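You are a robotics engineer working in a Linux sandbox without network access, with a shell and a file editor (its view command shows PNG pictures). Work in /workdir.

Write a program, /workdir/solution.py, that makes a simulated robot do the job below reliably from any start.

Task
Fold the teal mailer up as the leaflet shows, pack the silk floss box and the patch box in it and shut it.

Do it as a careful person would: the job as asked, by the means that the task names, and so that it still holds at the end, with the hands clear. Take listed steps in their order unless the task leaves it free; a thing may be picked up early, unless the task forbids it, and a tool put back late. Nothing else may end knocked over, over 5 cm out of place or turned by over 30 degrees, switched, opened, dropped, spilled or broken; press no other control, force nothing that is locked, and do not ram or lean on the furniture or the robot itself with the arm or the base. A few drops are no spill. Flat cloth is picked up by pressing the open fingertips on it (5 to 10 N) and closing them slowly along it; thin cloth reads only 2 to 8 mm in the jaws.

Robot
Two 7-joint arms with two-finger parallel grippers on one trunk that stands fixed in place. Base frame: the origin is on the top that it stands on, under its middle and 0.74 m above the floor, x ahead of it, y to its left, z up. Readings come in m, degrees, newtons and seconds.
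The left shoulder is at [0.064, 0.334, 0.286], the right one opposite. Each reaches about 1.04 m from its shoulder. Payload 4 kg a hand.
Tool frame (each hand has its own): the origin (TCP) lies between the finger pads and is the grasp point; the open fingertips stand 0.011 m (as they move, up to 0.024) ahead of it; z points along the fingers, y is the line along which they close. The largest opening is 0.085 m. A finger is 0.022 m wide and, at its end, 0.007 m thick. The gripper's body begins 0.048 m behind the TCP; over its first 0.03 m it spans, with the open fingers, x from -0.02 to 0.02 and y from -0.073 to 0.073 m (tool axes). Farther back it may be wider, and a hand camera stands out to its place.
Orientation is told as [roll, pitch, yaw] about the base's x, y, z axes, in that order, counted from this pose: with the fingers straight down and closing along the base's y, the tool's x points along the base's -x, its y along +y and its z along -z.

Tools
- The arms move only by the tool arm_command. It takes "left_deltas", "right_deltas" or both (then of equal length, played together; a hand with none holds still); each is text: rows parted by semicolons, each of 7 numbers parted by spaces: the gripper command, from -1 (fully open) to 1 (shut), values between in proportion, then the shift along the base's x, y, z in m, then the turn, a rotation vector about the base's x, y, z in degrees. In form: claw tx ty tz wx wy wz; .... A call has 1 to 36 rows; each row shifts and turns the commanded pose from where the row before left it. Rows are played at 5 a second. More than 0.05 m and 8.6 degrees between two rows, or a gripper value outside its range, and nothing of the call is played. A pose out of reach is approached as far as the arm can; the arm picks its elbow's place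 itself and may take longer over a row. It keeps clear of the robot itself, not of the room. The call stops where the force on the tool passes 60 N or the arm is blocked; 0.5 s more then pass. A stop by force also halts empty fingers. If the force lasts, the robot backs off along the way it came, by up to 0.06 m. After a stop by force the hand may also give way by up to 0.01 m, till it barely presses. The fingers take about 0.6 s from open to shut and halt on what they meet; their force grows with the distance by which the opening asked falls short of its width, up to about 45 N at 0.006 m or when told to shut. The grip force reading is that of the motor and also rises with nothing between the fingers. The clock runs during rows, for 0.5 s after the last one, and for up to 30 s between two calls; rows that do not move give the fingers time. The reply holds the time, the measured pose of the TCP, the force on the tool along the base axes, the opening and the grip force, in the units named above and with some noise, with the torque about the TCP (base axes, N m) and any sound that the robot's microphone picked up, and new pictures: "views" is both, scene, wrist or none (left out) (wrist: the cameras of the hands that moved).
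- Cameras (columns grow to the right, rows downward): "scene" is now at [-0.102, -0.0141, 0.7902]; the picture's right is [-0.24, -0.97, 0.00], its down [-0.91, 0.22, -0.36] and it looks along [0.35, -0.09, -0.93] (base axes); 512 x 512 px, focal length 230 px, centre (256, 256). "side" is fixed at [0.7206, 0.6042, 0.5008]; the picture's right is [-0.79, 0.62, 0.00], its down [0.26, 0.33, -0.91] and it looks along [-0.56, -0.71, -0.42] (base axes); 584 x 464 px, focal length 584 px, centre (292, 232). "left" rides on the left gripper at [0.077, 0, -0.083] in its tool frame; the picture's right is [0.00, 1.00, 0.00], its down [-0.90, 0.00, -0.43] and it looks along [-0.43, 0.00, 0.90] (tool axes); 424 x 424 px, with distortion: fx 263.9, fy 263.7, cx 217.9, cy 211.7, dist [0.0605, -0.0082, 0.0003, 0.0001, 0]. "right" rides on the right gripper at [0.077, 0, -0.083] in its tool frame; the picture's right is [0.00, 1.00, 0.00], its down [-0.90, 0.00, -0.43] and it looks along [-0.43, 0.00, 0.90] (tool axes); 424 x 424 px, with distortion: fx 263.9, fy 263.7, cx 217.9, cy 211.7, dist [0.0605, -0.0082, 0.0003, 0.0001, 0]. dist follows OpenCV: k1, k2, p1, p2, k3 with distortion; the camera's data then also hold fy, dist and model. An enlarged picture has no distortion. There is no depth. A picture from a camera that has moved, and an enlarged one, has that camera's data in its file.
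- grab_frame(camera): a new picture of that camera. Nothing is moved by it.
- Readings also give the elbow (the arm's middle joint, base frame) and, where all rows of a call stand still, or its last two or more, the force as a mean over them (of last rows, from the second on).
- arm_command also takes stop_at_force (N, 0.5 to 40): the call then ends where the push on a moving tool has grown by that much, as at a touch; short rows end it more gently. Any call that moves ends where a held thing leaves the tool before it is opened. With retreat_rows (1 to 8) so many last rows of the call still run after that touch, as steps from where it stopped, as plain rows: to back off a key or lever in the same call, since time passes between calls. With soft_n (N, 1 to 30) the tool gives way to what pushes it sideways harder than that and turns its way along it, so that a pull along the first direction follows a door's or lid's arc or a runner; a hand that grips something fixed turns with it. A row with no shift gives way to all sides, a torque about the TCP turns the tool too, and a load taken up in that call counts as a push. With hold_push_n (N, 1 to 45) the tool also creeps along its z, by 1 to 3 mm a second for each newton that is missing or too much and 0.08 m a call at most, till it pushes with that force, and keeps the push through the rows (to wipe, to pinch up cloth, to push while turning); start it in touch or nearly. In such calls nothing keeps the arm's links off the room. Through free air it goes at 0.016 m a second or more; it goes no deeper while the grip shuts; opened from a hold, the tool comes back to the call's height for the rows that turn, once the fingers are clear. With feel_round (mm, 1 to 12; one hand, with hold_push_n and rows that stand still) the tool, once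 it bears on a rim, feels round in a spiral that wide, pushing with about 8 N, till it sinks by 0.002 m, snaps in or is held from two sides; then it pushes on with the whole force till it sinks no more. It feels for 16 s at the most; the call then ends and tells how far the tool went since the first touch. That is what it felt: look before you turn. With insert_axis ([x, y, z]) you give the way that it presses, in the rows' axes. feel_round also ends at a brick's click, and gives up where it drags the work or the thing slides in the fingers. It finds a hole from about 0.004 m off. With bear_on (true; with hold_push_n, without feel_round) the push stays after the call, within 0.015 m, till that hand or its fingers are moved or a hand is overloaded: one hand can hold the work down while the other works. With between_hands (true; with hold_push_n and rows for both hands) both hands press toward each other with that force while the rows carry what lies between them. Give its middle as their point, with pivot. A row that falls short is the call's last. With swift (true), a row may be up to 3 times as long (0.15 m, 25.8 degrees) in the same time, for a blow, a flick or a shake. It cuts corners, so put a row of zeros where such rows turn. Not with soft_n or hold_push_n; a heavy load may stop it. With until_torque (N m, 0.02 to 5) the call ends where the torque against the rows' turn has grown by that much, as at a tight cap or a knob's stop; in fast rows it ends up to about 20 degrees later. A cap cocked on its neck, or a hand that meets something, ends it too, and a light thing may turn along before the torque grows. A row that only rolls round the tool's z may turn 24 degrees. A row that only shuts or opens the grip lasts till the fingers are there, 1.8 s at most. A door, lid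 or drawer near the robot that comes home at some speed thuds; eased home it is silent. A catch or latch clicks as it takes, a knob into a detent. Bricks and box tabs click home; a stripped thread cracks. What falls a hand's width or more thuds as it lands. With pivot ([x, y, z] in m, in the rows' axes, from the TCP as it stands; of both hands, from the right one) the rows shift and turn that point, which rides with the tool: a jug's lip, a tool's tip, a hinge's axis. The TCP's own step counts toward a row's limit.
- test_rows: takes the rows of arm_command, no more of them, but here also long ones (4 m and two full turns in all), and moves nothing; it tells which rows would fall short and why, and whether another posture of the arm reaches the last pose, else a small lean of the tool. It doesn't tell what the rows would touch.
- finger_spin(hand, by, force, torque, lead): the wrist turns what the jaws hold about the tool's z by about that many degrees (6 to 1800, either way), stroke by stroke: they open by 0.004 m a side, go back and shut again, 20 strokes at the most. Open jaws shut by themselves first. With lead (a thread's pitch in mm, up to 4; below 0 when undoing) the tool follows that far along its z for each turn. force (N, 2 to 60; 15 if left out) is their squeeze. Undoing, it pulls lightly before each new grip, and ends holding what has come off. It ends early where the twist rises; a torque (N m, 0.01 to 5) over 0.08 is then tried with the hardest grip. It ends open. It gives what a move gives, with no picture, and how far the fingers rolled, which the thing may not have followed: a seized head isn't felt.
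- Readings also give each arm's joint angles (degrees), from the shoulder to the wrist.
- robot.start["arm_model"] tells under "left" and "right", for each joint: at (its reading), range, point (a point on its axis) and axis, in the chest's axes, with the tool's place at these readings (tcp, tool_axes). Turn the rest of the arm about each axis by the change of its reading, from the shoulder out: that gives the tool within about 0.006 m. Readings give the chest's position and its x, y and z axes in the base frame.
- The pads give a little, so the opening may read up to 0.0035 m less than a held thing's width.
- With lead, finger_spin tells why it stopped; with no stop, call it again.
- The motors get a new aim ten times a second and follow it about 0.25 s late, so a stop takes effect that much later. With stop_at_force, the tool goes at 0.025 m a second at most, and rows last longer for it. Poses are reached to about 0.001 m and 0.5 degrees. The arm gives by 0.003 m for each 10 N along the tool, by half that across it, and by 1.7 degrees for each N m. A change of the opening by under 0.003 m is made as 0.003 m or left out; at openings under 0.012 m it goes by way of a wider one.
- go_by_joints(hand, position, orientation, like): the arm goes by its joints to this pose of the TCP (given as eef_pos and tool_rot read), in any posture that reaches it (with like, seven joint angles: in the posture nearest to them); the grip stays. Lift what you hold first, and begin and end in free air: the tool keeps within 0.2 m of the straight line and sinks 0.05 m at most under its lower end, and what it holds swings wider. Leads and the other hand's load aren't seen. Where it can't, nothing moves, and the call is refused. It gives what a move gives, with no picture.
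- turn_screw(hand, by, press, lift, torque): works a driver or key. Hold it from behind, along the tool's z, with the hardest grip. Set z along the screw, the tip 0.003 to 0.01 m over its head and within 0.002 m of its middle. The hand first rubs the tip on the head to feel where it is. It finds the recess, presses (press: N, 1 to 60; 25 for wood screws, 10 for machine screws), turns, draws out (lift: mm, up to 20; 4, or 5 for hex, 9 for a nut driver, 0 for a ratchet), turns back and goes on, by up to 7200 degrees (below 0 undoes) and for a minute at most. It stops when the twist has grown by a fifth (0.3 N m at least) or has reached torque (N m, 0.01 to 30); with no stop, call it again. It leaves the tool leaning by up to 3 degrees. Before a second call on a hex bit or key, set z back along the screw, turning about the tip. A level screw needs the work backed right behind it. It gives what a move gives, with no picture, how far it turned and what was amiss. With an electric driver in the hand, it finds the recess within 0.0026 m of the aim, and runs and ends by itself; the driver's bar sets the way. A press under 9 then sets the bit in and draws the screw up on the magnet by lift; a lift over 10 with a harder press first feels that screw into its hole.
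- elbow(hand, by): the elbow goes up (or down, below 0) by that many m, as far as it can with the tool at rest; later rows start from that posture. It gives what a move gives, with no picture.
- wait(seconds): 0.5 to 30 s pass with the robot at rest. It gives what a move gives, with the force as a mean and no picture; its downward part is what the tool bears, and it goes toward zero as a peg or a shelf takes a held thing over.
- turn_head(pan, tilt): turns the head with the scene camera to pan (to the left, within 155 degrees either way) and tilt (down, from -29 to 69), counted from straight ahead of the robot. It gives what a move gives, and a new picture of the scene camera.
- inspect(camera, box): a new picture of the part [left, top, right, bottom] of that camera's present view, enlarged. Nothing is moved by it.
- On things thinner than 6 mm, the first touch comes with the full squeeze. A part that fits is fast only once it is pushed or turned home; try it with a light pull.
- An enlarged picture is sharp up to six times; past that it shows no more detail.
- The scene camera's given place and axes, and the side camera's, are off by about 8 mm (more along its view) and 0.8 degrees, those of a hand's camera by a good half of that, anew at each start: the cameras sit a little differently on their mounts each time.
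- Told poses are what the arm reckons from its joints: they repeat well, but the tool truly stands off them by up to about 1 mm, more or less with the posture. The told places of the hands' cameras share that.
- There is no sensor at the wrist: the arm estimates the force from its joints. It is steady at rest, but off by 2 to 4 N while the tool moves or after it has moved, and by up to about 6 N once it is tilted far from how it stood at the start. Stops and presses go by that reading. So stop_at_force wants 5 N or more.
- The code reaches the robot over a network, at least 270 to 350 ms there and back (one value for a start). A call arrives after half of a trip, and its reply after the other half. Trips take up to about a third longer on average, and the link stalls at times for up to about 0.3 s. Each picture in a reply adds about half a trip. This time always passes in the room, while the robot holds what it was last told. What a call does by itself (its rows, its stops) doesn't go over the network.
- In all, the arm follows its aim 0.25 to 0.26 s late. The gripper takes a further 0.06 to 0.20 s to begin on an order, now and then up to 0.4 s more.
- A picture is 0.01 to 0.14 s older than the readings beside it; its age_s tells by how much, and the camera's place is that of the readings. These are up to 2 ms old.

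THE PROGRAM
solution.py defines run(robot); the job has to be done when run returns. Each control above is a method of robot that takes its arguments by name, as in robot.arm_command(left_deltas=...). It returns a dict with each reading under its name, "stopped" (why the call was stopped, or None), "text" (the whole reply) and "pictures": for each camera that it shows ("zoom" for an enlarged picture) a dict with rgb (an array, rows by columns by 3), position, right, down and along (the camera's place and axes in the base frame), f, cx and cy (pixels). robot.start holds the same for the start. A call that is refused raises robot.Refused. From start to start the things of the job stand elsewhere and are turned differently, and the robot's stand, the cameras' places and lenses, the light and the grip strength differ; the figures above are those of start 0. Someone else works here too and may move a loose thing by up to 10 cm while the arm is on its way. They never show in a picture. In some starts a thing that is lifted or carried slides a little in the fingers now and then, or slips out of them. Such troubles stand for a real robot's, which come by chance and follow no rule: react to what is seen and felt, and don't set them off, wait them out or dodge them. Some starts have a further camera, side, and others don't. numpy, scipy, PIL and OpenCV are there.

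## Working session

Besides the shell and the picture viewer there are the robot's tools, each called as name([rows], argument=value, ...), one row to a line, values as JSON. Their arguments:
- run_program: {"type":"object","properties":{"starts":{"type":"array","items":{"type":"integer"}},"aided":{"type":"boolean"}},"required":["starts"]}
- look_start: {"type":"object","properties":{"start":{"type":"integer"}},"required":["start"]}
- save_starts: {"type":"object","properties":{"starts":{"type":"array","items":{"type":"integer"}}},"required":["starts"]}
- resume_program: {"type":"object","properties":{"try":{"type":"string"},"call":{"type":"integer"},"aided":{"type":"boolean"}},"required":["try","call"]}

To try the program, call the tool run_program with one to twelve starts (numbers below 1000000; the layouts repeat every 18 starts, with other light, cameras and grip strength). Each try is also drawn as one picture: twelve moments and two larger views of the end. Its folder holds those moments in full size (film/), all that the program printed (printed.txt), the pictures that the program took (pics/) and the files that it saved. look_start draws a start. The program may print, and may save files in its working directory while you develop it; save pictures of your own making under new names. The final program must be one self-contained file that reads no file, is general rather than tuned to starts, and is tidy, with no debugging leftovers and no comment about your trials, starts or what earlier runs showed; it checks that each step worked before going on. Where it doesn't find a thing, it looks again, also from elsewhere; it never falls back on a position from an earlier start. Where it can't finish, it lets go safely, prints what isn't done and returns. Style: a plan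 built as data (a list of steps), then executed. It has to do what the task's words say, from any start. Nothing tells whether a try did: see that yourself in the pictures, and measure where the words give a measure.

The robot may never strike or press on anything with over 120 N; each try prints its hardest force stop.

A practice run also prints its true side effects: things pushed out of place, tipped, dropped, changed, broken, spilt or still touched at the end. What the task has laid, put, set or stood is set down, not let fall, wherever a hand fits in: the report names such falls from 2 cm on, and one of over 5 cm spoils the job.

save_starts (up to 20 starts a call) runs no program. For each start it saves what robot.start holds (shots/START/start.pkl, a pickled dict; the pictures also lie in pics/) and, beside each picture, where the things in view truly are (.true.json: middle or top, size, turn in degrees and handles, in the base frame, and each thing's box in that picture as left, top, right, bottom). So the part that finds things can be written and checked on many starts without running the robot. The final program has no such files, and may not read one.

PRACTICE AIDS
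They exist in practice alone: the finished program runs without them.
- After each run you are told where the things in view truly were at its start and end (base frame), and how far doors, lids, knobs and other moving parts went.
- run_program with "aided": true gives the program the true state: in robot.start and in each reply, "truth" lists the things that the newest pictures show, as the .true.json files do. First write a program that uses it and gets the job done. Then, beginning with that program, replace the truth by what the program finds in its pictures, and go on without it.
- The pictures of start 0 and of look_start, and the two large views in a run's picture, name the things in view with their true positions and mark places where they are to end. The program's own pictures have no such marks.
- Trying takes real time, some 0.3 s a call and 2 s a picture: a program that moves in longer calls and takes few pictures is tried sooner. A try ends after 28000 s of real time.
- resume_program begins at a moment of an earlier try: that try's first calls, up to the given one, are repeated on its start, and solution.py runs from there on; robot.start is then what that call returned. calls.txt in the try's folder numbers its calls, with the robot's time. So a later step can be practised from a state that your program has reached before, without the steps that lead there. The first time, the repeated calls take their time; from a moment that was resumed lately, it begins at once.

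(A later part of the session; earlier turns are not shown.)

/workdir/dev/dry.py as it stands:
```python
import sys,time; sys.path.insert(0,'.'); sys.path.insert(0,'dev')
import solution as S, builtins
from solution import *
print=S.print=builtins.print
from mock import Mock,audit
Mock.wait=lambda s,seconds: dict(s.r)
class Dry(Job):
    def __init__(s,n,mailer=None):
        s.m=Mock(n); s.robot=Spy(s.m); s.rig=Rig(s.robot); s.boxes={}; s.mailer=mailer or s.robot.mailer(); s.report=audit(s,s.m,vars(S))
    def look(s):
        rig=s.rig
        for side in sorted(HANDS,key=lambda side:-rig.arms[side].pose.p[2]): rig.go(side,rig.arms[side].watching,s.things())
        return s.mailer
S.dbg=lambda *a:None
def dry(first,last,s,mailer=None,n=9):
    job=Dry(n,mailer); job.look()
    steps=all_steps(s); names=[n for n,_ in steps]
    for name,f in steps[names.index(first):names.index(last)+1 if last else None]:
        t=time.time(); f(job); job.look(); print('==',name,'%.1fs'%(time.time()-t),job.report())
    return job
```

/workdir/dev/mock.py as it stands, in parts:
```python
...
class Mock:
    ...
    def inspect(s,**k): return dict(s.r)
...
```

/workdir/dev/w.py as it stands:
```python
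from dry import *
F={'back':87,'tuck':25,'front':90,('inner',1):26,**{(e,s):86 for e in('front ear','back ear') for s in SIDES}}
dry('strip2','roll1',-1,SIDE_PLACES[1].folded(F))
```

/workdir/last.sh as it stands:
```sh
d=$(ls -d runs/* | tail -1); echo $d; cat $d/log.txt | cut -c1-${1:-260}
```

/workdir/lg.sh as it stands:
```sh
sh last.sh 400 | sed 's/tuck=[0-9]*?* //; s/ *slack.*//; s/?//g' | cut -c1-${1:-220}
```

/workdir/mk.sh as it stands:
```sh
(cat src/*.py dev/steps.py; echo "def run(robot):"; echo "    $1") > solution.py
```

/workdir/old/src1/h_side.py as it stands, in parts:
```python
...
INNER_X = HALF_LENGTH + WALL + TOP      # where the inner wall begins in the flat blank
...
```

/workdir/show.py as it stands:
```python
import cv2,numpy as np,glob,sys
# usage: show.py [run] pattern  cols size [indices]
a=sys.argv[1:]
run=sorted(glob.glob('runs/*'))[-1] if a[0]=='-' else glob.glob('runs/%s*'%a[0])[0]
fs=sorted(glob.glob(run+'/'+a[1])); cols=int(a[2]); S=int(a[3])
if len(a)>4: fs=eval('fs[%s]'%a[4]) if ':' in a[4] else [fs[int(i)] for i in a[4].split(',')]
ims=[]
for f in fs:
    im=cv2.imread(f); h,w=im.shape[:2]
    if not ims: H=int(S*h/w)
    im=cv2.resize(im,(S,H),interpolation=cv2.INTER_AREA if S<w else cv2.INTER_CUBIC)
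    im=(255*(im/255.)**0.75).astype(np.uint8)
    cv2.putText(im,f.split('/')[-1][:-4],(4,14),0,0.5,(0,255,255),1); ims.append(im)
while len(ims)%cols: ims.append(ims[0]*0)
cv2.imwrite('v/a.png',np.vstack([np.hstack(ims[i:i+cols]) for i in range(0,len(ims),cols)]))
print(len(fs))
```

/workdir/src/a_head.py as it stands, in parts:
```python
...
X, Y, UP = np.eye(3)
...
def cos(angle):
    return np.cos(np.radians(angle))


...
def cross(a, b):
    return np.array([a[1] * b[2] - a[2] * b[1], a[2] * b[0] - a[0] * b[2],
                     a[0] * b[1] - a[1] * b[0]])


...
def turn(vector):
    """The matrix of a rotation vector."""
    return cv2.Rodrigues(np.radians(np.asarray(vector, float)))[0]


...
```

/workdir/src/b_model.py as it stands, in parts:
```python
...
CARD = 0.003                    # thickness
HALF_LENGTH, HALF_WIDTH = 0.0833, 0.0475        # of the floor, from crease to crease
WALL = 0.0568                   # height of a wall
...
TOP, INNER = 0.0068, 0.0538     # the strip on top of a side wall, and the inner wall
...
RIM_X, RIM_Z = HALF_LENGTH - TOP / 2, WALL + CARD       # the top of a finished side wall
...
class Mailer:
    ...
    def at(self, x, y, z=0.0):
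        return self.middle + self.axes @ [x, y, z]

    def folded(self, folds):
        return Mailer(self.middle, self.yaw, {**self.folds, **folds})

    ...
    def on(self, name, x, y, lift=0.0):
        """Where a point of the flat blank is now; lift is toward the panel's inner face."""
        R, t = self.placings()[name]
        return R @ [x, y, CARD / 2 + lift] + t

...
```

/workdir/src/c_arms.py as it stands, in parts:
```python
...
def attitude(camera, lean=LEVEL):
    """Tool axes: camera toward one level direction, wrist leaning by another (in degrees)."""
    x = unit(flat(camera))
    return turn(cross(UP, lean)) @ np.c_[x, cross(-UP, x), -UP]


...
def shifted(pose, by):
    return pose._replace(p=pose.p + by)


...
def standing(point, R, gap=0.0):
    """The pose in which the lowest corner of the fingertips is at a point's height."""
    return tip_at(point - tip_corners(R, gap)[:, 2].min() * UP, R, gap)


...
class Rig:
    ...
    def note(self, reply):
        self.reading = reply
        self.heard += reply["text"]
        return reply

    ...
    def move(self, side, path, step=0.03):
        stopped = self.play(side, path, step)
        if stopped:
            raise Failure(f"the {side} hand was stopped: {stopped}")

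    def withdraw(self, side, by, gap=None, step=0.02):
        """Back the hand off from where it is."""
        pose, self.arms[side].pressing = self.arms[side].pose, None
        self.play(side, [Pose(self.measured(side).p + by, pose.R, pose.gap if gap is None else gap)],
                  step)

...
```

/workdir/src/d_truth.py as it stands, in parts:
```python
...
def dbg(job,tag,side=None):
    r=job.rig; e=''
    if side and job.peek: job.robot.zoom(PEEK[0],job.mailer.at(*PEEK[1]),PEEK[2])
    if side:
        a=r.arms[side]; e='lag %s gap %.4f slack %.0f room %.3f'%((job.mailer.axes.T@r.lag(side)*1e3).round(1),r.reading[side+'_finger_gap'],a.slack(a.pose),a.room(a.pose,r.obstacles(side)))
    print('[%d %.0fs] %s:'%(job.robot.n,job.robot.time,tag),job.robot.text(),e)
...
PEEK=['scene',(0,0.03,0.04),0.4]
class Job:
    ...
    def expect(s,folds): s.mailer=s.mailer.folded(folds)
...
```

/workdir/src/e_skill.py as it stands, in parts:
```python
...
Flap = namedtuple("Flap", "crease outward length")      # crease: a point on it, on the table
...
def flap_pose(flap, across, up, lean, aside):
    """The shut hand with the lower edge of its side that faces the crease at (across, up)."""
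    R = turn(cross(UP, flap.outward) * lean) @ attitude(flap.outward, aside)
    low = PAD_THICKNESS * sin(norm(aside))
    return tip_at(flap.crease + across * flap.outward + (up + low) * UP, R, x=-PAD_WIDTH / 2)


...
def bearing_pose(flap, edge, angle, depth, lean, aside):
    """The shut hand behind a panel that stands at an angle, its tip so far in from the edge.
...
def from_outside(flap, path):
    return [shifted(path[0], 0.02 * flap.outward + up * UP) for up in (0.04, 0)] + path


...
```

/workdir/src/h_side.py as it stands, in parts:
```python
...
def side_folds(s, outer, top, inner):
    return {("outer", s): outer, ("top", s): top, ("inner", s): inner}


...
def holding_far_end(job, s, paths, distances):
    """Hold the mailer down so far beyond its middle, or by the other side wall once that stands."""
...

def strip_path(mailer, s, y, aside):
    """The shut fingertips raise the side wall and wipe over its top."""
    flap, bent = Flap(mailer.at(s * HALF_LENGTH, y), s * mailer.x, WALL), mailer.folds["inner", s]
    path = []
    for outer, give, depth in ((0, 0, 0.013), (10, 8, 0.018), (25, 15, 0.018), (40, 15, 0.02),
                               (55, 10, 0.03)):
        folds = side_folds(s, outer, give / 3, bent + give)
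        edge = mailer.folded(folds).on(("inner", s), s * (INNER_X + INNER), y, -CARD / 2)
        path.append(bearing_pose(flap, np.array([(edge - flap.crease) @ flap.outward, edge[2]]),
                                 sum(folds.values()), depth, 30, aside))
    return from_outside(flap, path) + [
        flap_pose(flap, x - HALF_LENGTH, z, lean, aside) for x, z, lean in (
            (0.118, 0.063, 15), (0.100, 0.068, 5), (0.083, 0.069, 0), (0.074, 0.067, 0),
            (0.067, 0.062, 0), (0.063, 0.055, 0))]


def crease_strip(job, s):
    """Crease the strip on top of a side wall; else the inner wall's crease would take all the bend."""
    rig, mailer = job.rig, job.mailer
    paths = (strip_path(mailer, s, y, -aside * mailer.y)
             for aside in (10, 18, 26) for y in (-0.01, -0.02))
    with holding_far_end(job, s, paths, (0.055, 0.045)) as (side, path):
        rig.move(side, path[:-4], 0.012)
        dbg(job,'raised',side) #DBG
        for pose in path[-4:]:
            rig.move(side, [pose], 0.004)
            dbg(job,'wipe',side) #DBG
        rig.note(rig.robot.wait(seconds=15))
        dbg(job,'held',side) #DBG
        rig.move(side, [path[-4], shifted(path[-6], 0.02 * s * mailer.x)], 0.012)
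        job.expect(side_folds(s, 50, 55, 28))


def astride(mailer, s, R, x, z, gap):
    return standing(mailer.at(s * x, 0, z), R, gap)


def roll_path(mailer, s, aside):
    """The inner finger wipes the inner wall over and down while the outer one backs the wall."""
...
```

View /workdir/v/a.png

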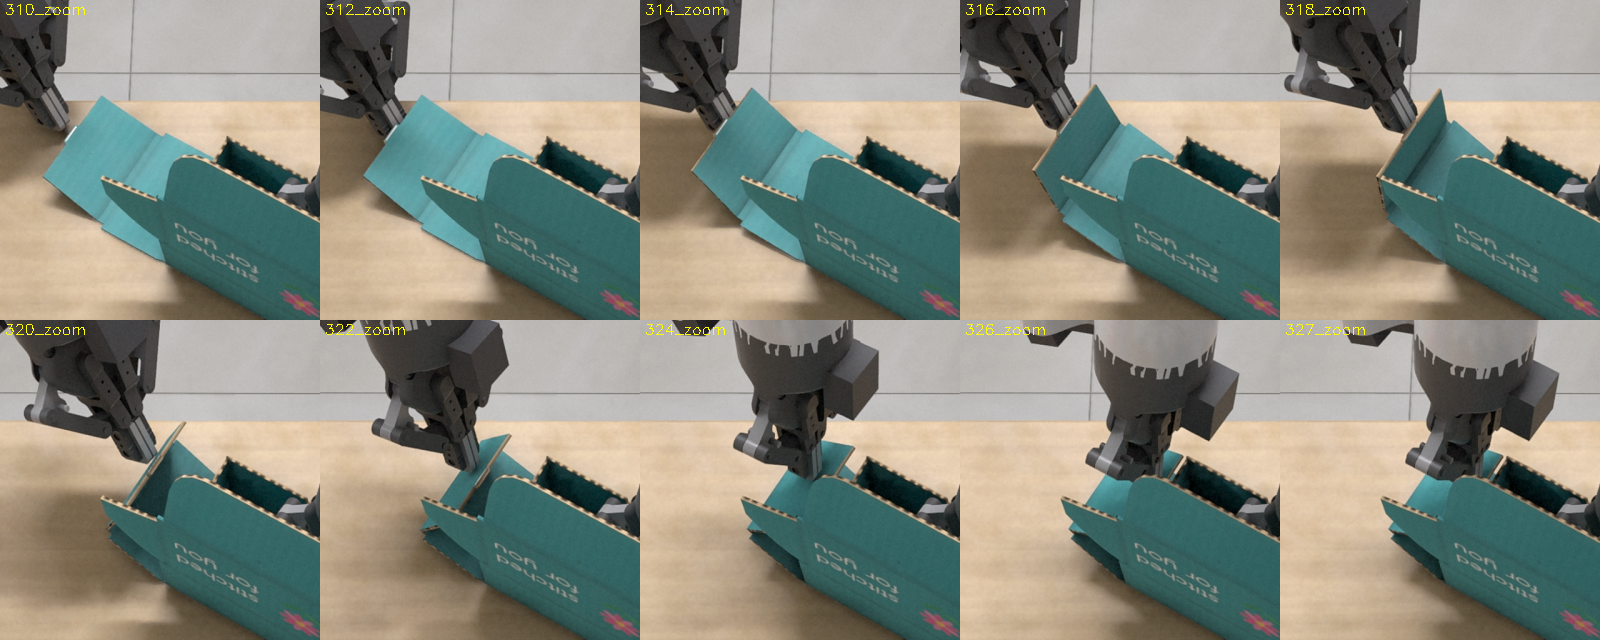

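```bash
cd /workdir; python3 - <<'E'
s=open('src/h_side.py').read()
a=s.index('def strip_path'); b=s.index('def astride')
s=s[:a]+'''def strip_path(mailer, s, y, aside):
    """The shut fingertips raise the side wall, take it again lower down and wipe over its top.

    Under load they only ever slide toward the free edge; the other way they would stick."""
    flap, bent = Flap(mailer.at(s * HALF_LENGTH, y), s * mailer.x, WALL), mailer.folds["inner", s]
    path = []
    for outer, give, depth in ((0, 0, 0.013), (4, 12, 0.022), (25, 14, 0.019), (45, 14, 0.015),
                               (62, 14, 0.012), (76, 14, 0.009), (55, 8, 0.011), (28, 0, 0.012)):
        folds = side_folds(s, outer, give / 2, bent + give)
        edge = mailer.folded(folds).on(("inner", s), s * (INNER_X + INNER), y, -CARD / 2)
        path.append(bearing_pose(flap, np.array([(edge - flap.crease) @ flap.outward, edge[2]]),
                                 sum(folds.values()), depth, 30, aside))
    return from_outside(flap, path) + [
        flap_pose(flap, x - HALF_LENGTH, z, lean, aside) for x, z, lean in (
            (0.170, 0.042, 30), (0.138, 0.042, 30), (0.120, 0.057, 25), (0.100, 0.066, 10),
            (0.083, 0.069, 0), (0.074, 0.067, 0), (0.067, 0.062, 0), (0.063, 0.055, 0))]


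def crease_strip(job, s):
    """Crease the strip on top of a side wall; else the inner wall's crease would take all the bend."""
    rig, mailer = job.rig, job.mailer
    paths = (strip_path(mailer, s, y, -aside * mailer.y)
             for aside in (10, 18, 26) for y in (-0.01, -0.02))
    with holding_far_end(job, s, paths, (0.055, 0.045)) as (side, path):
        rig.move(side, path[:7], 0.012)
        dbg(job,'raised',side) #DBG
        rig.move(side, path[7:-6], 0.02)
        dbg(job,'back',side) #DBG
        for pose in path[-6:]:
            rig.move(side, [pose], 0.006)
            dbg(job,'wipe',side) #DBG
        rig.note(rig.robot.wait(seconds=15))
        dbg(job,'held',side) #DBG
        rig.move(side, [path[-4], shifted(path[-6], 0.02 * s * mailer.x)], 0.012)
        job.expect(side_folds(s, 50, 55, 28))


'''+s[b:]
open('src/h_side.py','w').write(s)
E
sh mk.sh "go(robot,'strip2','roll2',s=-1,folds={'back':87,'tuck':25,'front':90,('inner',1):26,**{(e,s):86 for e in('front ear','back ear') for s in SIDES}})"; python3 dev/w.py
```

```text
hold right [-0.0453  0.0104  0.0065] [-0.27  0.14 -0.95] [ 0.8 -0.5 -0.3] work [ 0.2189 -0.01    0.0478] [-0.4  -0.34 -0.85]
== strip2 1.7s {'slack': ((8.6), 'right', 4, (0.165, -0.067, 0.021)), 'room': (0.008, 'left', 13, (0.239, 0.027, 0.08))}
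hold right [-0.1354  0.0036  0.0072] [-0.44  0.   -0.9 ] [-0.4 -0.9  0.2] work [0.16  0.    0.113] [-0.24  0.14 -0.96]
== roll2 0.8s {'slack': ((6.1), 'right', 21, (0.13, -0.145, 0.02)), 'room': (0.024, 'left', 27, (0.232, 0.029, 0.042))}
draw right 0 0.059
== draw3 0.4s {'slack': ((25.0), 'right', 41, (0.156, -0.011, 0.19)), 'room': (0.029, 'right', 44, (0.194, 0.032, 0.232))}
hold left [-0.1163 -0.018   0.0057] [-0.35 -0.27 -0.9 ] [-0.5  0.9 -0.1] work [-0.2237 -0.022   0.03  ] [ 0.  0. -1.]
== inner1 0.8s {'slack': ((2.8), 'right', 50, (0.321, -0.153, 0.022)), 'room': (0.011, 'right', 50, (0.311, -0.135, 0.022))}
hold left [ 0.0878 -0.0111  0.0627] [-0.41 -0.14 -0.9 ] [-0.5  0.9  0.1] work [-0.2197 -0.01    0.0475] [-0.51  0.26 -0.82]
== strip1 0.4s {'slack': ((9.9), 'left', 57, (0.166, 0.115, 0.075)), 'room': (0.021, 'right', 66, (0.242, -0.025, 0.08))}
hold left [ 0.0736 -0.011   0.0625] [-0.35 -0.27 -0.9 ] [-0.5  0.9 -0.1] work [-0.16   -0.      0.1141] [-0.32 -0.19 -0.93]
== roll1 0.4s {'slack': ((4.6), 'left', 74, (0.171, 0.106, 0.075)), 'room': (0.032, 'right', 78, (0.234, -0.028, 0.084))}
```

resume_program(try="065_start9", call=251, aided=true)

```text
start 9: the program ran to its end; ended at 656 s after 79 calls; force stops 0; side effects: none; picture: runs/070_start9/film.png
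truly, at the start (base frame, m): teal mailer middle [0.107, 0.148, 0.002], turned -175.0 degrees; silk floss box middle [0.166, -0.272, 0.008], turned -117.0 degrees; teal mailer inside top [0.107, 0.144, 0.003], turned -175.0 degrees; patch box middle [0.184, 0.39, 0.008], turned -107.0 degrees; teal mailer left inner wall middle [0.281, 0.162, 0.002], turned to -0.0 degrees (shut 90.0, open 0.0); teal mailer left wall top middle [0.25, 0.159, 0.002], turned to -0.0 degrees (shut 90.0, open 0.0); teal mailer left back ear middle [0.213, 0.082, 0.002], turned to 0.0 degrees (shut 90.0, open 0.0); teal mailer left outer wall middle [0.219, 0.157, 0.002], turned to -0.0 degrees (shut 90.0, open 0.0); teal mailer left lid wing middle [0.211, 0.006, 0.002], turned to 0.0 degrees (shut 90.0, open 0.0); teal mailer left front ear middle [0.201, 0.23, 0.002], turned to -0.0 degrees (shut 90.0, open 0.0); teal mailer back wall middle [0.113, 0.072, 0.002], turned to -0.0 degrees (shut 90.0, open 0.0)
truly, at the end (base frame, m): teal mailer middle [0.189, -0.032, 0.002], turned 59.0 degrees; silk floss box middle [0.16, -0.281, 0.008], turned -110.0 degrees; teal mailer inside top [0.185, -0.03, 0.003], turned 59.0 degrees; patch box middle [0.184, 0.39, 0.008], turned -107.0 degrees; teal mailer right lid wing middle [0.191, 0.074, 0.104], turned to 0.4 degrees (shut 90.0, open 0.0); teal mailer tuck flap middle [0.151, -0.01, 0.173], turned to 24.6 degrees (shut 90.0, open 0.0); teal mailer right inner wall middle [0.242, 0.058, 0.066], turned to 35.3 degrees (shut 90.0, open 0.0); teal mailer left lid wing middle [0.097, -0.085, 0.104], turned to 1.1 degrees (shut 90.0, open 0.0); teal mailer right wall top middle [0.252, 0.076, 0.043], turned to 57.5 degrees (shut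 90.0, open 0.0); teal mailer lid middle [0.144, -0.005, 0.104], turned to 1.2 degrees (shut 90.0, open 0.0); teal mailer left front ear middle [0.17, -0.117, 0.029], turned to 81.4 degrees (shut 90.0, open 0.0); teal mailer front wall middle [0.23, -0.056, 0.03], turned to 89.7 degrees (shut 90.0, open 0.0); teal mailer right back ear middle [0.206, 0.053, 0.03], turned to 85.4 degrees (shut 90.0, open 0.0); teal mailer right outer wall middle [0.242, 0.058, 0.021], turned to 42.3 degrees (shut 90.0, open 0.0); teal mailer right front ear middle [0.253, 0.023, 0.029], turned to 88.8 degrees (shut 90.0, open 0.0); teal mailer left back ear middle [0.123, -0.088, 0.03], turned to 85.3 degrees (shut 90.0, open 0.0)
truly, parts that move: teal mailer left inner wall turns from 90 (shut) to 0 (open) degrees: -0 at the start, -0 to -0 on the way, -0 at the end; teal mailer left wall top turns from 90 (shut) to 0 (open) degrees: -0 at the start, -0 to 1 on the way, 1 at the end; teal mailer left back ear turns from 90 (shut) to 0 (open) degrees: 0 at the start, 0 to 85.4 on the way, 85.3 at the end; teal mailer left outer wall turns from 90 (shut) to 0 (open) degrees: -0 at the start, -0.1 to 0.2 on the way, -0 at the end; teal mailer left lid wing turns from 90 (shut) to 0 (open) degrees: 0 at the start, 0 to 1.2 on the way, 1.1 at the end; teal mailer left front ear turns from 90 (shut) to 0 (open) degrees: -0 at the start, -0 to 81.5 on the way, 81.4 at the end; teal mailer back wall turns from 90 (shut) to 0 (open) degrees: -0 at the start, -0 to 87.4 on the way, 87.1 at the end; teal mailer right lid wing turns from 90 (shut) to 0 (open) degrees: 0.5 at the start, 0.4 to 0.5 on the way, 0.4 at the end
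```

```bash
cd /workdir; sh last.sh 400 | sed 's/tuck=[0-9]*?* //; s/ *slack.*//; s/?//g' | cut -c1-200
```

```text
runs/070_start9
== strip2 7
hold right [-0.0453  0.0104  0.0065] [-0.27  0.14 -0.95] [ 0.8 -0.5 -0.3] work [ 0.2191 -0.01    0.0475] [-0.4  -0.34 -0.85]
[13 552s] raised: front=90 back=87 fe+=91 be+=87 o+=75 t+=7 i+=42 fe-=82 be-=85 | [0.188, -0.032, 0.002] 60  lag [0.2 0.3 0.6] gap 0.0000
[15 555s] back: front=90 back=87 fe+=91 be+=85 o+=37 i+=27 fe-=82 be-=85 | [0.188, -0.032, 0.002] 60  lag [-0.1  0.  -0.6] gap 0.0000
[17 558s] wipe: front=90 back=87 fe+=91 be+=85 o+=56 i+=27 fe-=82 be-=85 | [0.188, -0.032, 0.002] 60  lag [ 0.  -0.7  0. ] gap 0.0000
[19 560s] wipe: front=90 back=87 fe+=91 be+=87 o+=75 i+=27 fe-=81 be-=85 | [0.188, -0.032, 0.002] 60  lag [ 0.2 -0.1  0.1] gap 0.0000
[21 562s] wipe: front=90 back=87 fe+=91 be+=89 o+=89 i+=27 fe-=81 be-=85 | [0.188, -0.032, 0.002] 60  lag [0.3 0.4 0.2] gap 0.0000
[23 564s] wipe: front=90 back=87 fe+=92 be+=92 o+=91 t+=17 i+=40 fe-=81 be-=85 | [0.188, -0.032, 0.002] 60  lag [ 2.6 -0.2  1. ] gap 0.0000
[25 566s] wipe: front=90 back=87 fe+=92 be+=92 o+=90 t+=43 i+=45 fe-=81 be-=85 | [0.188, -0.032, 0.002] 60  lag [ 0.4 -0.7  2.4] gap 0.0000
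[27 568s] wipe: front=90 back=87 fe+=92 be+=92 o+=90 t+=87 i+=28 fe-=81 be-=85 | [0.188, -0.032, 0.002] 60  lag [ 1.  -0.9  3.8] gap 0.0000
[29 584s] held: front=90 back=87 fe+=92 be+=92 o+=90 t+=88 i+=27 fe-=81 be-=85 | [0.188, -0.032, 0.002] 60  lag [ 0.6 -1.   4. ] gap 0.0000
[31 587s] worked: front=90 back=87 fe+=91 be+=85 o+=50 t+=52 i+=27 fe-=81 be-=85 | [0.188, -0.032, 0.002] 60  lag [-0.6  0.5  0.6] gap 0.0000
[37 594s] done: front=90 back=87 fe+=91 be+=85 o+=50 t+=52 i+=27 fe-=81 be-=85 | [0.188, -0.032, 0.002] 60  
== roll2 37
hold right [-0.1354  0.0036  0.0072] [-0.44  0.   -0.9 ] [-0.4 -0.9  0.2] work [0.16  0.    0.113] [-0.24  0.14 -0.96]
[43 609s] raised: front=90 back=87 fe+=91 be+=87 o+=72 t+=59 i+=27 fe-=81 be-=85 | [0.188, -0.032, 0.002] 60  lag [-0.3  0.3 -0.3] gap 0.0300
[45 612s] roll: front=90 back=87 fe+=91 be+=88 o+=78 t+=63 i+=30 fe-=81 be-=85 | [0.188, -0.032, 0.002] 60  lag [ 0.5  0.6 -0.5] gap 0.0300
[47 614s] roll: front=90 back=87 fe+=91 be+=88 o+=82 t+=71 i+=32 fe-=81 be-=85 | [0.188, -0.032, 0.002] 60  lag [-0.1  0.   2.2] gap 0.0300
[49 616s] roll: front=90 back=87 fe+=94 be+=92 o+=91 t+=98 i+=36 fe-=81 be-=85 | [0.188, -0.032, 0.002] 60  lag [ 0.  -0.   5.6] gap 0.0327
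[51 619s] roll: front=90 back=87 fe+=93 be+=91 o+=90 t+=98 i+=60 fe-=81 be-=85 | [0.188, -0.032, 0.001] 60  lag [-2.2  0.   5.1] gap 0.0359
[53 621s] roll: front=90 back=87 fe+=89 be+=89 o+=89 t+=98 i+=63 fe-=81 be-=85 | [0.188, -0.032, 0.001] 60  lag [-5.1 -0.   4.1] gap 0.0351
[55 623s] roll: front=90 back=87 fe+=89 be+=89 o+=89 t+=98 i+=63 fe-=81 be-=85 | [0.188, -0.032, 0.001] 59  lag [-7.6 -0.   3.9] gap 0.0351
[57 625s] roll: front=90 back=87 fe+=89 be+=89 o+=89 t+=98 i+=63 fe-=81 be-=85 | [0.188, -0.032, 0.001] 59  lag [-9.6  0.1 11.2] gap 0.0351
[59 627s] roll: front=90 back=87 fe+=89 be+=89 o+=89 t+=98 i+=63 fe-=81 be-=85 | [0.189, -0.031, 0.001] 59  lag [-13.8  -0.5  13. ] gap 0.0351
   ! 61 ['stopped in row 3 (left hand): the held thing left the tool; the commanded pose is now the measured one']
   holder [0.6, 0.0, 4.3] [0.0008 0.0012 0.0075]
   holder [2.8, 0.7, 23.5] [0.0008 0.0009 0.0065]
[64 633s] open: front=90 back=87 fe+=89 be+=85 o+=52 t+=58 i+=35 fe-=81 be-=85 | [0.189, -0.031, 0.002] 59  lag [-0.1  0.5 -0.1] gap 0.0292
   ! 66 ['stopped in row 4 (left hand): the held thing left the tool; the commanded pose is now the measured one']
   holder [0.4, -0.1, 4.0] [0.001  0.0009 0.0075]
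   holder [2.8, 1.2, 26.1] [0.0007 0.001  0.0067]
[69 640s] pressed: front=90 back=87 fe+=89 be+=88 o+=30 t+=79 i+=47 fe-=81 be-=85 | [0.189, -0.031, 0.002] 59  lag [-0.8 -0.8  9.3] gap 0.0000
   ! 70 ['stopped in row 3 (left hand): the held thing left the tool; the commanded pose is now the measured one']
   holder [0.6, 0.7, 4.0] [0.0009 0.001  0.0073]
   holder [3.2, 1.0, 23.2] [0.001  0.0009 0.0066]
[73 644s] worked: front=90 back=87 fe+=89 be+=85 o+=30 t+=58 i+=35 fe-=81 be-=85 | [0.189, -0.031, 0.002] 59  lag [-0.3 -0.4 -0. ] gap 0.0000
[79 654s] done: front=90 back=87 fe+=89 be+=85 o+=42 t+=58 i+=35 fe-=81 be-=85 | [0.189, -0.032, 0.002] 59  
```

```bash
cd /workdir; python3 show.py - 'pics/*zoom.png' 4 400 -16:-8
```

```text
8
```

View /workdir/v/a.png

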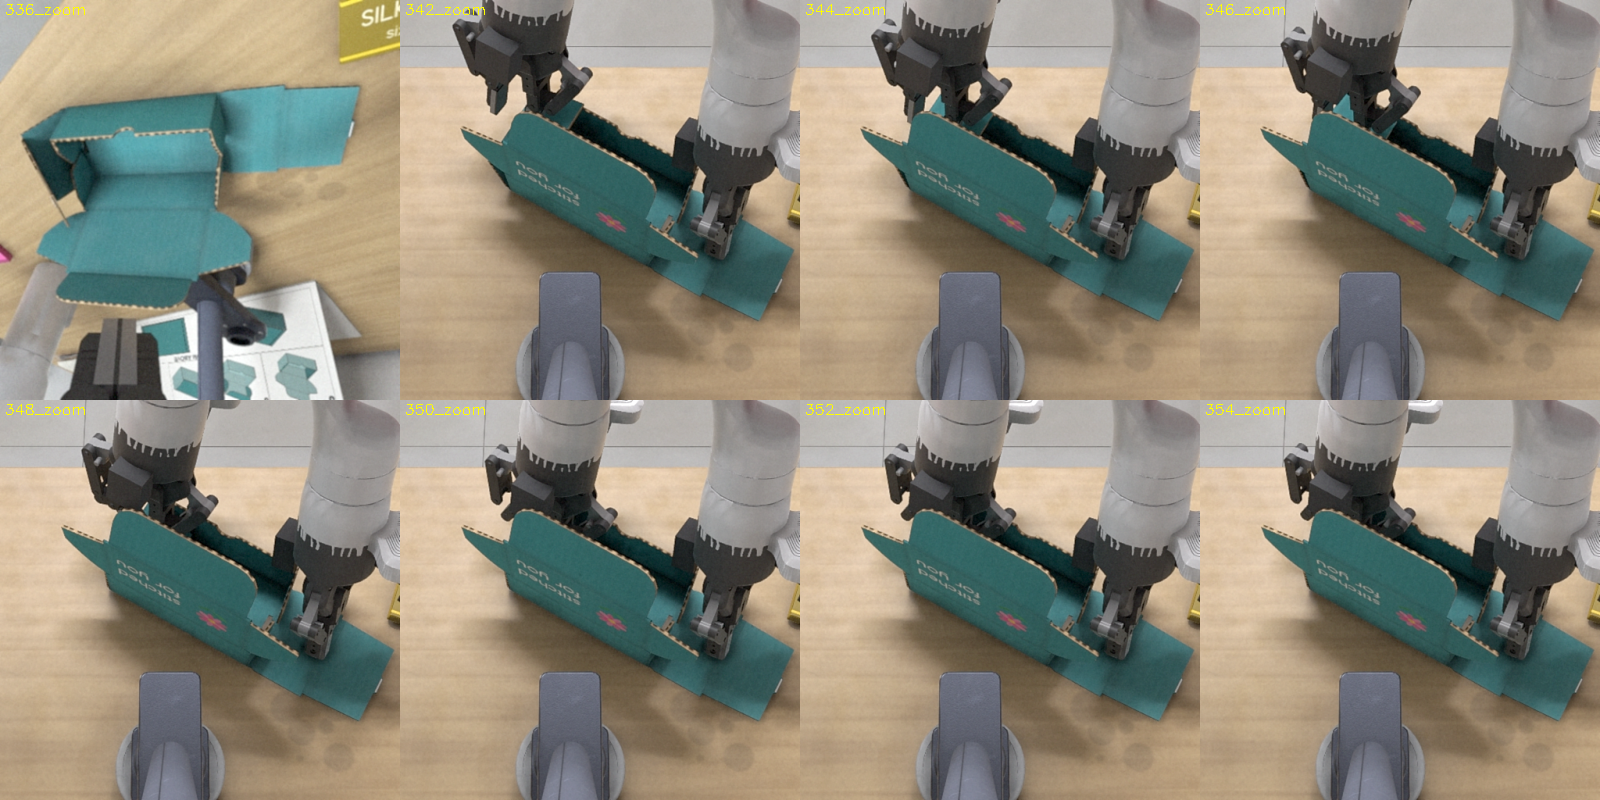

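```bash
cd /workdir; python3 - <<'E'
s=open('src/d_truth.py').read()
s=s.replace("    if side and job.peek: job.robot.zoom","    if side and job.peek and PEEK[0]=='hand': job.robot.inspect(camera=side,box=[62,100,372,410])\n    elif side and job.peek: job.robot.zoom")
open('src/d_truth.py','w').write(s)
E
grep -n "" runs/070_start9/calls.txt | sed -n '280,292p' | cut -c1-120
sh mk.sh "PEEK[0]='hand'; go(robot,'roll2','roll2',s=-1,folds={'back':87,'tuck':25,'front':90,**side_folds(1,50,52,27),**{(e,s):86 for e in('front ear','back ear') for s in SIDES}})"
```

```text
280:280 584.2 s inspect
281:281 587.0 s arm_command
282:282 587.3 s inspect
283:283 589.7 s arm_command
284:284 591.1 s arm_command
285:285 593.6 s arm_command
286:286 593.9 s inspect
287:287 594.5 s inspect
288:288 594.9 s inspect
289:289 600.3 s arm_command
290:290 601.4 s arm_command
291:291 603.2 s arm_command
292:292 606.5 s arm_command
```

resume_program(try="070_start9", call=288, aided=true)

```text
start 9: the program ran to its end; ended at 659 s after 47 calls; force stops 0; side effects: none; picture: runs/071_start9/film.png
truly, at the start (base frame, m): teal mailer middle [0.107, 0.148, 0.002], turned -175.0 degrees; silk floss box middle [0.166, -0.272, 0.008], turned -117.0 degrees; teal mailer inside top [0.107, 0.144, 0.003], turned -175.0 degrees; patch box middle [0.184, 0.39, 0.008], turned -107.0 degrees; teal mailer left inner wall middle [0.281, 0.162, 0.002], turned to -0.0 degrees (shut 90.0, open 0.0); teal mailer left wall top middle [0.25, 0.159, 0.002], turned to -0.0 degrees (shut 90.0, open 0.0); teal mailer left back ear middle [0.213, 0.082, 0.002], turned to 0.0 degrees (shut 90.0, open 0.0); teal mailer left outer wall middle [0.219, 0.157, 0.002], turned to -0.0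 degrees (shut 90.0, open 0.0); teal mailer left lid wing middle [0.211, 0.006, 0.002], turned to 0.0 degrees (shut 90.0, open 0.0); teal mailer left front ear middle [0.201, 0.23, 0.002], turned to -0.0 degrees (shut 90.0, open 0.0); teal mailer back wall middle [0.113, 0.072, 0.002], turned to -0.0 degrees (shut 90.0, open 0.0)
truly, at the end (base frame, m): teal mailer middle [0.191, -0.031, 0.002], turned 59.0 degrees; silk floss box middle [0.16, -0.281, 0.008], turned -110.0 degrees; teal mailer inside top [0.188, -0.028, 0.003], turned 59.0 degrees; patch box middle [0.184, 0.39, 0.008], turned -107.0 degrees; teal mailer right lid wing middle [0.195, 0.075, 0.104], turned to 0.4 degrees (shut 90.0, open 0.0); teal mailer tuck flap middle [0.155, -0.008, 0.173], turned to 24.6 degrees (shut 90.0, open 0.0); teal mailer right inner wall middle [0.245, 0.057, 0.067], turned to 35.1 degrees (shut 90.0, open 0.0); teal mailer left lid wing middle [0.1, -0.083, 0.104], turned to 1.1 degrees (shut 90.0, open 0.0); teal mailer right wall top middle [0.256, 0.075, 0.045], turned to 57.5 degrees (shut 90.0, open 0.0); teal mailer lid middle [0.147, -0.004, 0.104], turned to 1.2 degrees (shut 90.0, open 0.0); teal mailer left front ear middle [0.172, -0.116, 0.029], turned to 81.4 degrees (shut 90.0, open 0.0); teal mailer front wall middle [0.232, -0.055, 0.03], turned to 89.7 degrees (shut 90.0, open 0.0); teal mailer right back ear middle [0.209, 0.054, 0.029], turned to 85.4 degrees (shut 90.0, open 0.0); teal mailer right outer wall middle [0.245, 0.058, 0.021], turned to 44.0 degrees (shut 90.0, open 0.0); teal mailer right front ear middle [0.256, 0.024, 0.029], turned to 89.3 degrees (shut 90.0, open 0.0); teal mailer left back ear middle [0.125, -0.086, 0.029],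 turned to 85.3 degrees (shut 90.0, open 0.0)
truly, parts that move: teal mailer left inner wall turns from 90 (shut) to 0 (open) degrees: -0 at the start, -0 to -0 on the way, -0 at the end; teal mailer left wall top turns from 90 (shut) to 0 (open) degrees: -0 at the start, -0 to 1 on the way, 1 at the end; teal mailer left back ear turns from 90 (shut) to 0 (open) degrees: 0 at the start, 0 to 85.4 on the way, 85.3 at the end; teal mailer left outer wall turns from 90 (shut) to 0 (open) degrees: -0 at the start, -0.1 to 0.2 on the way, -0 at the end; teal mailer left lid wing turns from 90 (shut) to 0 (open) degrees: 0 at the start, 0 to 1.2 on the way, 1.1 at the end; teal mailer left front ear turns from 90 (shut) to 0 (open) degrees: -0 at the start, -0 to 81.5 on the way, 81.4 at the end; teal mailer back wall turns from 90 (shut) to 0 (open) degrees: -0 at the start, -0 to 87.4 on the way, 87.2 at the end; teal mailer right lid wing turns from 90 (shut) to 0 (open) degrees: 0.5 at the start, 0.4 to 0.5 on the way, 0.4 at the end
```

```bash
cd /workdir; sh last.sh 400 | sed 's/tuck=[0-9]*?* //; s/ *slack.*//; s/?//g' | cut -c1-200 | head -12;  python3 show.py - 'pics/*zoom.png' 4 400 -15:-7
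```

```text
runs/071_start9
== roll2 7
hold right [-0.1354  0.0036  0.0072] [-0.44  0.   -0.9 ] [-0.4 -0.9  0.2] work [0.16  0.    0.113] [-0.24  0.14 -0.96]
[13 614s] raised: front=90 back=87 fe+=91 be+=87 o+=71 t+=56 i+=27 fe-=81 be-=85 | [0.188, -0.032, 0.002] 60  lag [-0.4  0.2  1.7] gap 0.0300
[15 617s] roll: front=90 back=87 fe+=91 be+=88 o+=77 t+=61 i+=29 fe-=81 be-=85 | [0.188, -0.032, 0.002] 60  lag [0.2 0.4 1.4] gap 0.0300
[17 619s] roll: front=90 back=87 fe+=91 be+=88 o+=81 t+=70 i+=32 fe-=81 be-=85 | [0.188, -0.032, 0.002] 60  lag [ 0.6 -0.4  2.3] gap 0.0300
[19 622s] roll: front=90 back=87 fe+=91 be+=88 o+=79 t+=92 i+=14 fe-=81 be-=85 | [0.188, -0.032, 0.002] 60  lag [ 2.2 -0.  17.3] gap 0.0324
[21 624s] roll: front=90 back=87 fe+=94 be+=94 o+=90 t+=98 i+=60 fe-=81 be-=85 | [0.188, -0.032, 0.001] 59  lag [-1.8 -0.2  6.3] gap 0.0351
[23 626s] roll: front=90 back=87 fe+=89 be+=89 o+=89 t+=98 i+=62 fe-=81 be-=85 | [0.188, -0.032, 0.001] 59  lag [-4.6 -0.3  5. ] gap 0.0351
[25 627s] roll: front=90 back=87 fe+=89 be+=89 o+=89 t+=98 i+=62 fe-=81 be-=85 | [0.188, -0.032, 0.001] 59  lag [-7.1 -0.3  4.9] gap 0.0351
[27 629s] roll: front=90 back=87 fe+=89 be+=89 o+=89 t+=98 i+=62 fe-=81 be-=85 | [0.188, -0.032, 0.001] 59  lag [-9.  -0.1 12.2] gap 0.0351
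[29 631s] roll: front=90 back=87 fe+=89 be+=89 o+=89 t+=98 i+=63 fe-=81 be-=85 | [0.193, -0.029, 0.001] 59  lag [-9.8 -3.2 13.4] gap 0.0351
8
```

View /workdir/v/a.png

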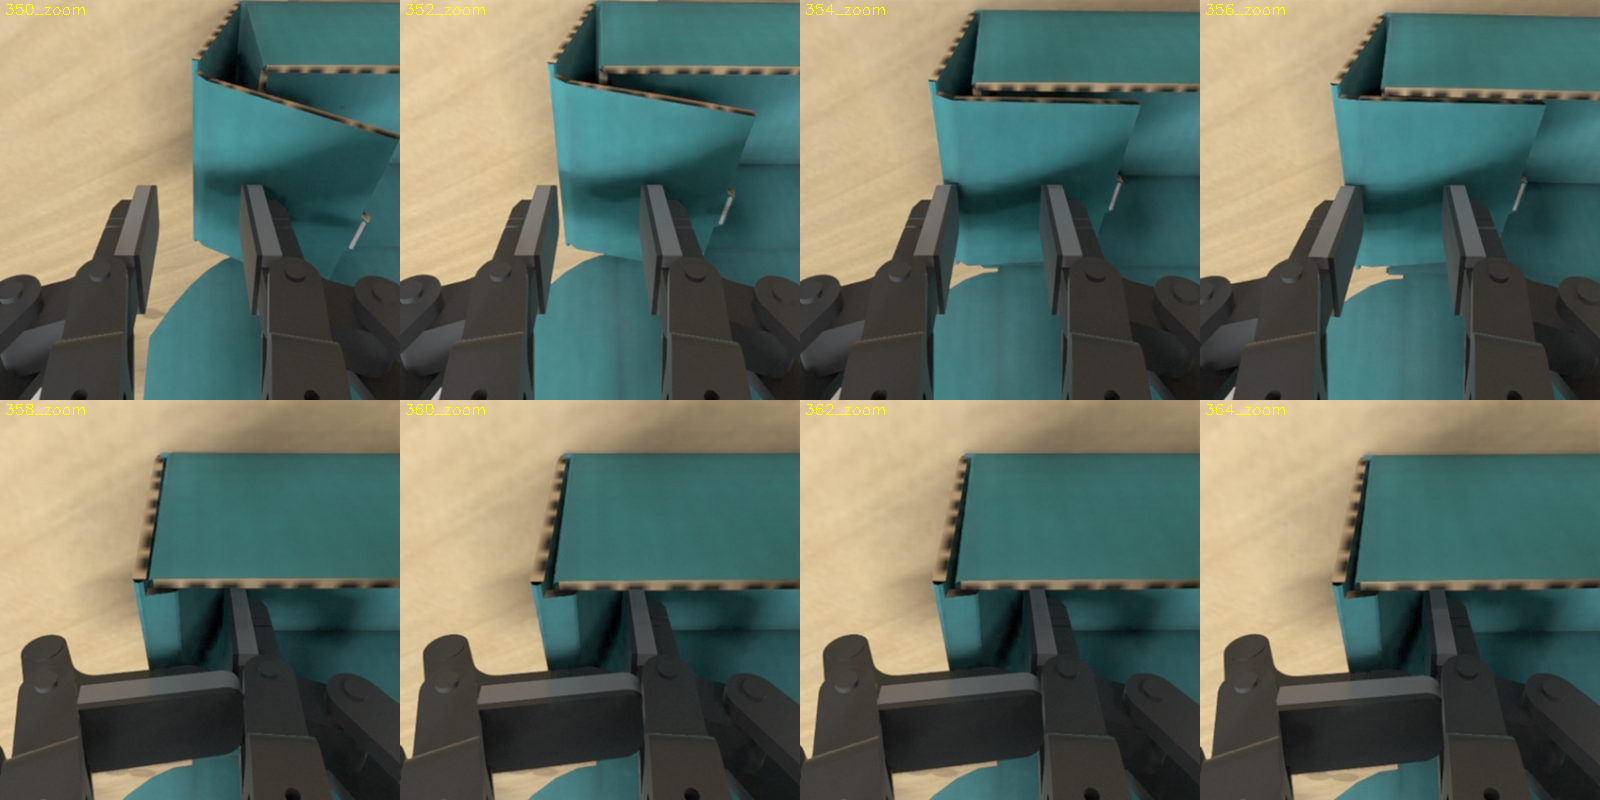

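```bash
cd /workdir; python3 - <<'E'
s=open('src/h_side.py').read()
a=s.index('def astride'); 
s=s[:a]+'''def astride(mailer, s, aside, x, z, gap, lean=0):
    """The hand astride a side wall, with the tip of its outer finger at (x, z)."""
    R = turn(cross(UP, s * mailer.x) * lean) @ attitude(-mailer.y, -aside * mailer.y)
    return standing(mailer.at(s * (x - gap / 2 * cos(lean)), 0, z), R, gap)


def roll_path(mailer, s, aside):
    """The inner finger wipes the inner wall over and down while the outer one backs the wall."""
    return [astride(mailer, s, aside, *place) for place in (
        (0.185, 0.10, 0.045, 20), (0.18, 0.045, 0.045, 20), (0.125, 0.047, 0.045, 20),
        (0.088, 0.045, 0.045, 20), (0.087, 0.03, 0.037, 10), (0.087, 0.016, 0.03),
        (0.087, 0.016, 0.022), (0.087, 0.016, 0.016), (0.087, 0.008, 0.0125),
        (0.092, 0.006, 0.0125))]


def roll_side_wall(job, s):
    """Roll the inner wall over the ears and push its tab into the floor."""
    rig, mailer = job.rig, job.mailer
    paths = (roll_path(mailer, s, aside) for aside in (16, 22, 12))
    with holding_far_end(job, s, paths, (0.11, 0.125)) as (side, path):
        rig.move(side, path[:2], 0.012)
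        dbg(job,'raised',side) #DBG
        for pose in path[2:]:
            rig.move(side, [pose], 0.004)
            dbg(job,'roll',side) #DBG
        rig.withdraw(side, -0.004 * s * mailer.x, 0.03)
        rig.withdraw(side, 0.07 * UP)
        dbg(job,'open',side) #DBG
        on_top = standing(mailer.at(s * 0.079, 0, RIM_Z), path[-1].R)
        rig.move(side, [shifted(on_top, 0.015 * UP)] * 2)
        rig.move(side, [shifted(on_top, -0.01 * UP)] * 2, 0.004)
        dbg(job,'pressed',side) #DBG
        rig.withdraw(side, 0.04 * UP)
        job.expect({(name, s): 90 for name in ("outer", "top", "inner", "front ear", "back ear")})


'''
open('src/h_side.py','w').write(s)
E
sh mk.sh "PEEK[0]='hand'; go(robot,'roll2','roll2',s=-1,folds={'back':87,'tuck':25,'front':90,**side_folds(1,50,52,27),**{(e,s):86 for e in('front ear','back ear') for s in SIDES}})"; python3 dev/w.py | grep -A1 -B1 roll
```

```text
hold right [-0.1354  0.0036  0.0072] [-0.44  0.   -0.9 ] [-0.4 -0.9  0.2] work [ 0.1639 -0.      0.1122] [-0.4  -0.15 -0.9 ]
== roll2 0.8s {'slack': ((6.1), 'right', 21, (0.13, -0.145, 0.02)), 'room': (0.024, 'left', 26, (0.232, 0.029, 0.042))}
draw right 0 0.059
--
hold left [ 0.0814 -0.0051  0.0649] [-0.41 -0.14 -0.9 ] [ 0.8  0.5 -0.4] work [-0.1639 -0.      0.1122] [-0.4   0.15 -0.9 ]
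== roll1 0.5s {'slack': ((10.6), 'left', 73, (0.164, 0.107, 0.078)), 'room': (0.019, 'right', 78, (0.232, -0.029, 0.042))}
```

resume_program(try="070_start9", call=288, aided=true)

```text
start 9: the program ran to its end; ended at 652 s after 41 calls; force stops 0; side effects: none; picture: runs/072_start9/film.png
truly, at the start (base frame, m): teal mailer middle [0.107, 0.148, 0.002], turned -175.0 degrees; silk floss box middle [0.166, -0.272, 0.008], turned -117.0 degrees; teal mailer inside top [0.107, 0.144, 0.003], turned -175.0 degrees; patch box middle [0.184, 0.39, 0.008], turned -107.0 degrees; teal mailer left inner wall middle [0.281, 0.162, 0.002], turned to -0.0 degrees (shut 90.0, open 0.0); teal mailer left wall top middle [0.25, 0.159, 0.002], turned to -0.0 degrees (shut 90.0, open 0.0); teal mailer left back ear middle [0.213, 0.082, 0.002], turned to 0.0 degrees (shut 90.0, open 0.0); teal mailer left outer wall middle [0.219, 0.157, 0.002], turned to -0.0 degrees (shut 90.0, open 0.0); teal mailer left lid wing middle [0.211, 0.006, 0.002], turned to 0.0 degrees (shut 90.0, open 0.0); teal mailer left front ear middle [0.201, 0.23, 0.002], turned to -0.0 degrees (shut 90.0, open 0.0); teal mailer back wall middle [0.113, 0.072, 0.002], turned to -0.0 degrees (shut 90.0, open 0.0)
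truly, at the end (base frame, m): teal mailer middle [0.188, -0.032, 0.002], turned 59.0 degrees; silk floss box middle [0.16, -0.281, 0.008], turned -110.0 degrees; teal mailer inside top [0.185, -0.03, 0.003], turned 59.0 degrees; patch box middle [0.184, 0.39, 0.008], turned -107.0 degrees; teal mailer right lid wing middle [0.19, 0.074, 0.104], turned to 0.4 degrees (shut 90.0, open 0.0); teal mailer tuck flap middle [0.149, -0.009, 0.173], turned to 24.6 degrees (shut 90.0, open 0.0); teal mailer left lid wing middle [0.096, -0.085, 0.104], turned to 1.1 degrees (shut 90.0, open 0.0); teal mailer right wall top middle [0.248, 0.069, 0.05], turned to 54.4 degrees (shut 90.0, open 0.0); teal mailer right inner wall middle [0.234, 0.045, 0.06], turned to 59.9 degrees (shut 90.0, open 0.0); teal mailer lid middle [0.143, -0.005, 0.104], turned to 1.2 degrees (shut 90.0, open 0.0); teal mailer left front ear middle [0.17, -0.118, 0.029], turned to 81.4 degrees (shut 90.0, open 0.0); teal mailer front wall middle [0.229, -0.056, 0.03], turned to 89.9 degrees (shut 90.0, open 0.0); teal mailer right outer wall middle [0.239, 0.055, 0.024], turned to 52.1 degrees (shut 90.0, open 0.0); teal mailer right back ear middle [0.205, 0.053, 0.03], turned to 85.4 degrees (shut 90.0, open 0.0); teal mailer right front ear middle [0.252, 0.023, 0.029], turned to 88.8 degrees (shut 90.0, open 0.0); teal mailer left back ear middle [0.122, -0.088, 0.03], turned to 85.3 degrees (shut 90.0, open 0.0)
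truly, parts that move: teal mailer left inner wall turns from 90 (shut) to 0 (open) degrees: -0 at the start, -0 to -0 on the way, -0 at the end; teal mailer left wall top turns from 90 (shut) to 0 (open) degrees: -0 at the start, -0 to 1 on the way, 1 at the end; teal mailer left back ear turns from 90 (shut) to 0 (open) degrees: 0 at the start, 0 to 85.3 on the way, 85.3 at the end; teal mailer left outer wall turns from 90 (shut) to 0 (open) degrees: -0 at the start, -0.1 to 0.2 on the way, -0 at the end; teal mailer left lid wing turns from 90 (shut) to 0 (open) degrees: 0 at the start, 0 to 1.1 on the way, 1.1 at the end; teal mailer left front ear turns from 90 (shut) to 0 (open) degrees: -0 at the start, -0 to 81.4 on the way, 81.4 at the end; teal mailer back wall turns from 90 (shut) to 0 (open) degrees: -0 at the start, -0 to 86.7 on the way, 86.4 at the end; teal mailer right lid wing turns from 90 (shut) to 0 (open) degrees: 0.4 at the start, 0.4 to 0.4 on the way, 0.4 at the end
```

```bash
cd /workdir; sh last.sh 400 | sed 's/tuck=[0-9]*?* //; s/ *slack.*//; s/?//g' | cut -c1-200;  python3 show.py - 'pics/*zoom.png' 5 320 -14:-4
```

```text
runs/072_start9
== roll2 7
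hold right [-0.1354  0.0036  0.0072] [-0.44  0.   -0.9 ] [-0.4 -0.9  0.2] work [ 0.1639 -0.      0.1122] [-0.4  -0.15 -0.9 ]
[13 614s] raised: front=90 back=87 fe+=91 be+=87 o+=75 t+=63 i+=29 fe-=81 be-=85 | [0.188, -0.032, 0.002] 60  lag [-0.8 -0.1  0.5] gap 0.0448
[15 618s] roll: front=90 back=87 fe+=91 be+=89 o+=86 t+=63 i+=32 fe-=81 be-=85 | [0.188, -0.032, 0.002] 60  lag [-0.  -0.4  0.4] gap 0.0448
[17 620s] roll: front=90 back=87 fe+=89 be+=89 o+=86 t+=86 i+=43 fe-=81 be-=85 | [0.188, -0.032, 0.002] 60  lag [-0.  -0.6  0.9] gap 0.0381
[19 623s] roll: front=90 back=87 fe+=89 be+=89 o+=89 t+=98 i+=58 fe-=81 be-=85 | [0.188, -0.032, 0.002] 60  lag [-0.1 -0.   1.1] gap 0.0300
[21 624s] roll: front=90 back=87 fe+=89 be+=89 o+=89 t+=97 i+=64 fe-=81 be-=85 | [0.188, -0.032, 0.001] 60  lag [-3.1  0.1  0.2] gap 0.0235
[23 626s] roll: front=90 back=87 fe+=89 be+=89 o+=89 t+=77 i+=94 fe-=81 be-=85 | [0.188, -0.032, 0.001] 60  lag [-1.7 -0.4  1.3] gap 0.0165
[25 628s] roll: front=90 back=87 fe+=89 be+=89 o+=89 t+=75 i+=97 fe-=81 be-=85 | [0.188, -0.032, 0.001] 60  lag [-3.4 -0.6  7.3] gap 0.0157
[27 630s] roll: front=90 back=87 fe+=89 be+=89 o+=89 t+=72 i+=102 fe-=81 be-=85 | [0.188, -0.032, 0.001] 59  lag [-7.4 -1.5  5.7] gap 0.0140
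[30 634s] open: front=90 back=87 fe+=89 be+=89 o+=89 t+=72 i+=102 fe-=81 be-=85 | [0.188, -0.032, 0.002] 59  lag [-0.2 -0.2  1. ] gap 0.0297
[33 638s] pressed: front=90 back=87 fe+=89 be+=88 o+=52 t+=54 i+=66 fe-=81 be-=85 | [0.188, -0.032, 0.002] 59  lag [-0.2 -0.6  9. ] gap 0.0000
[35 640s] worked: front=90 back=87 fe+=89 be+=85 o+=52 t+=54 i+=60 fe-=81 be-=85 | [0.188, -0.032, 0.002] 59  lag [-0.   0.   0.9] gap 0.0000
[41 650s] done: front=90 back=86 fe+=89 be+=85 o+=52 t+=54 i+=60 fe-=81 be-=85 | [0.188, -0.032, 0.002] 59  
10
```

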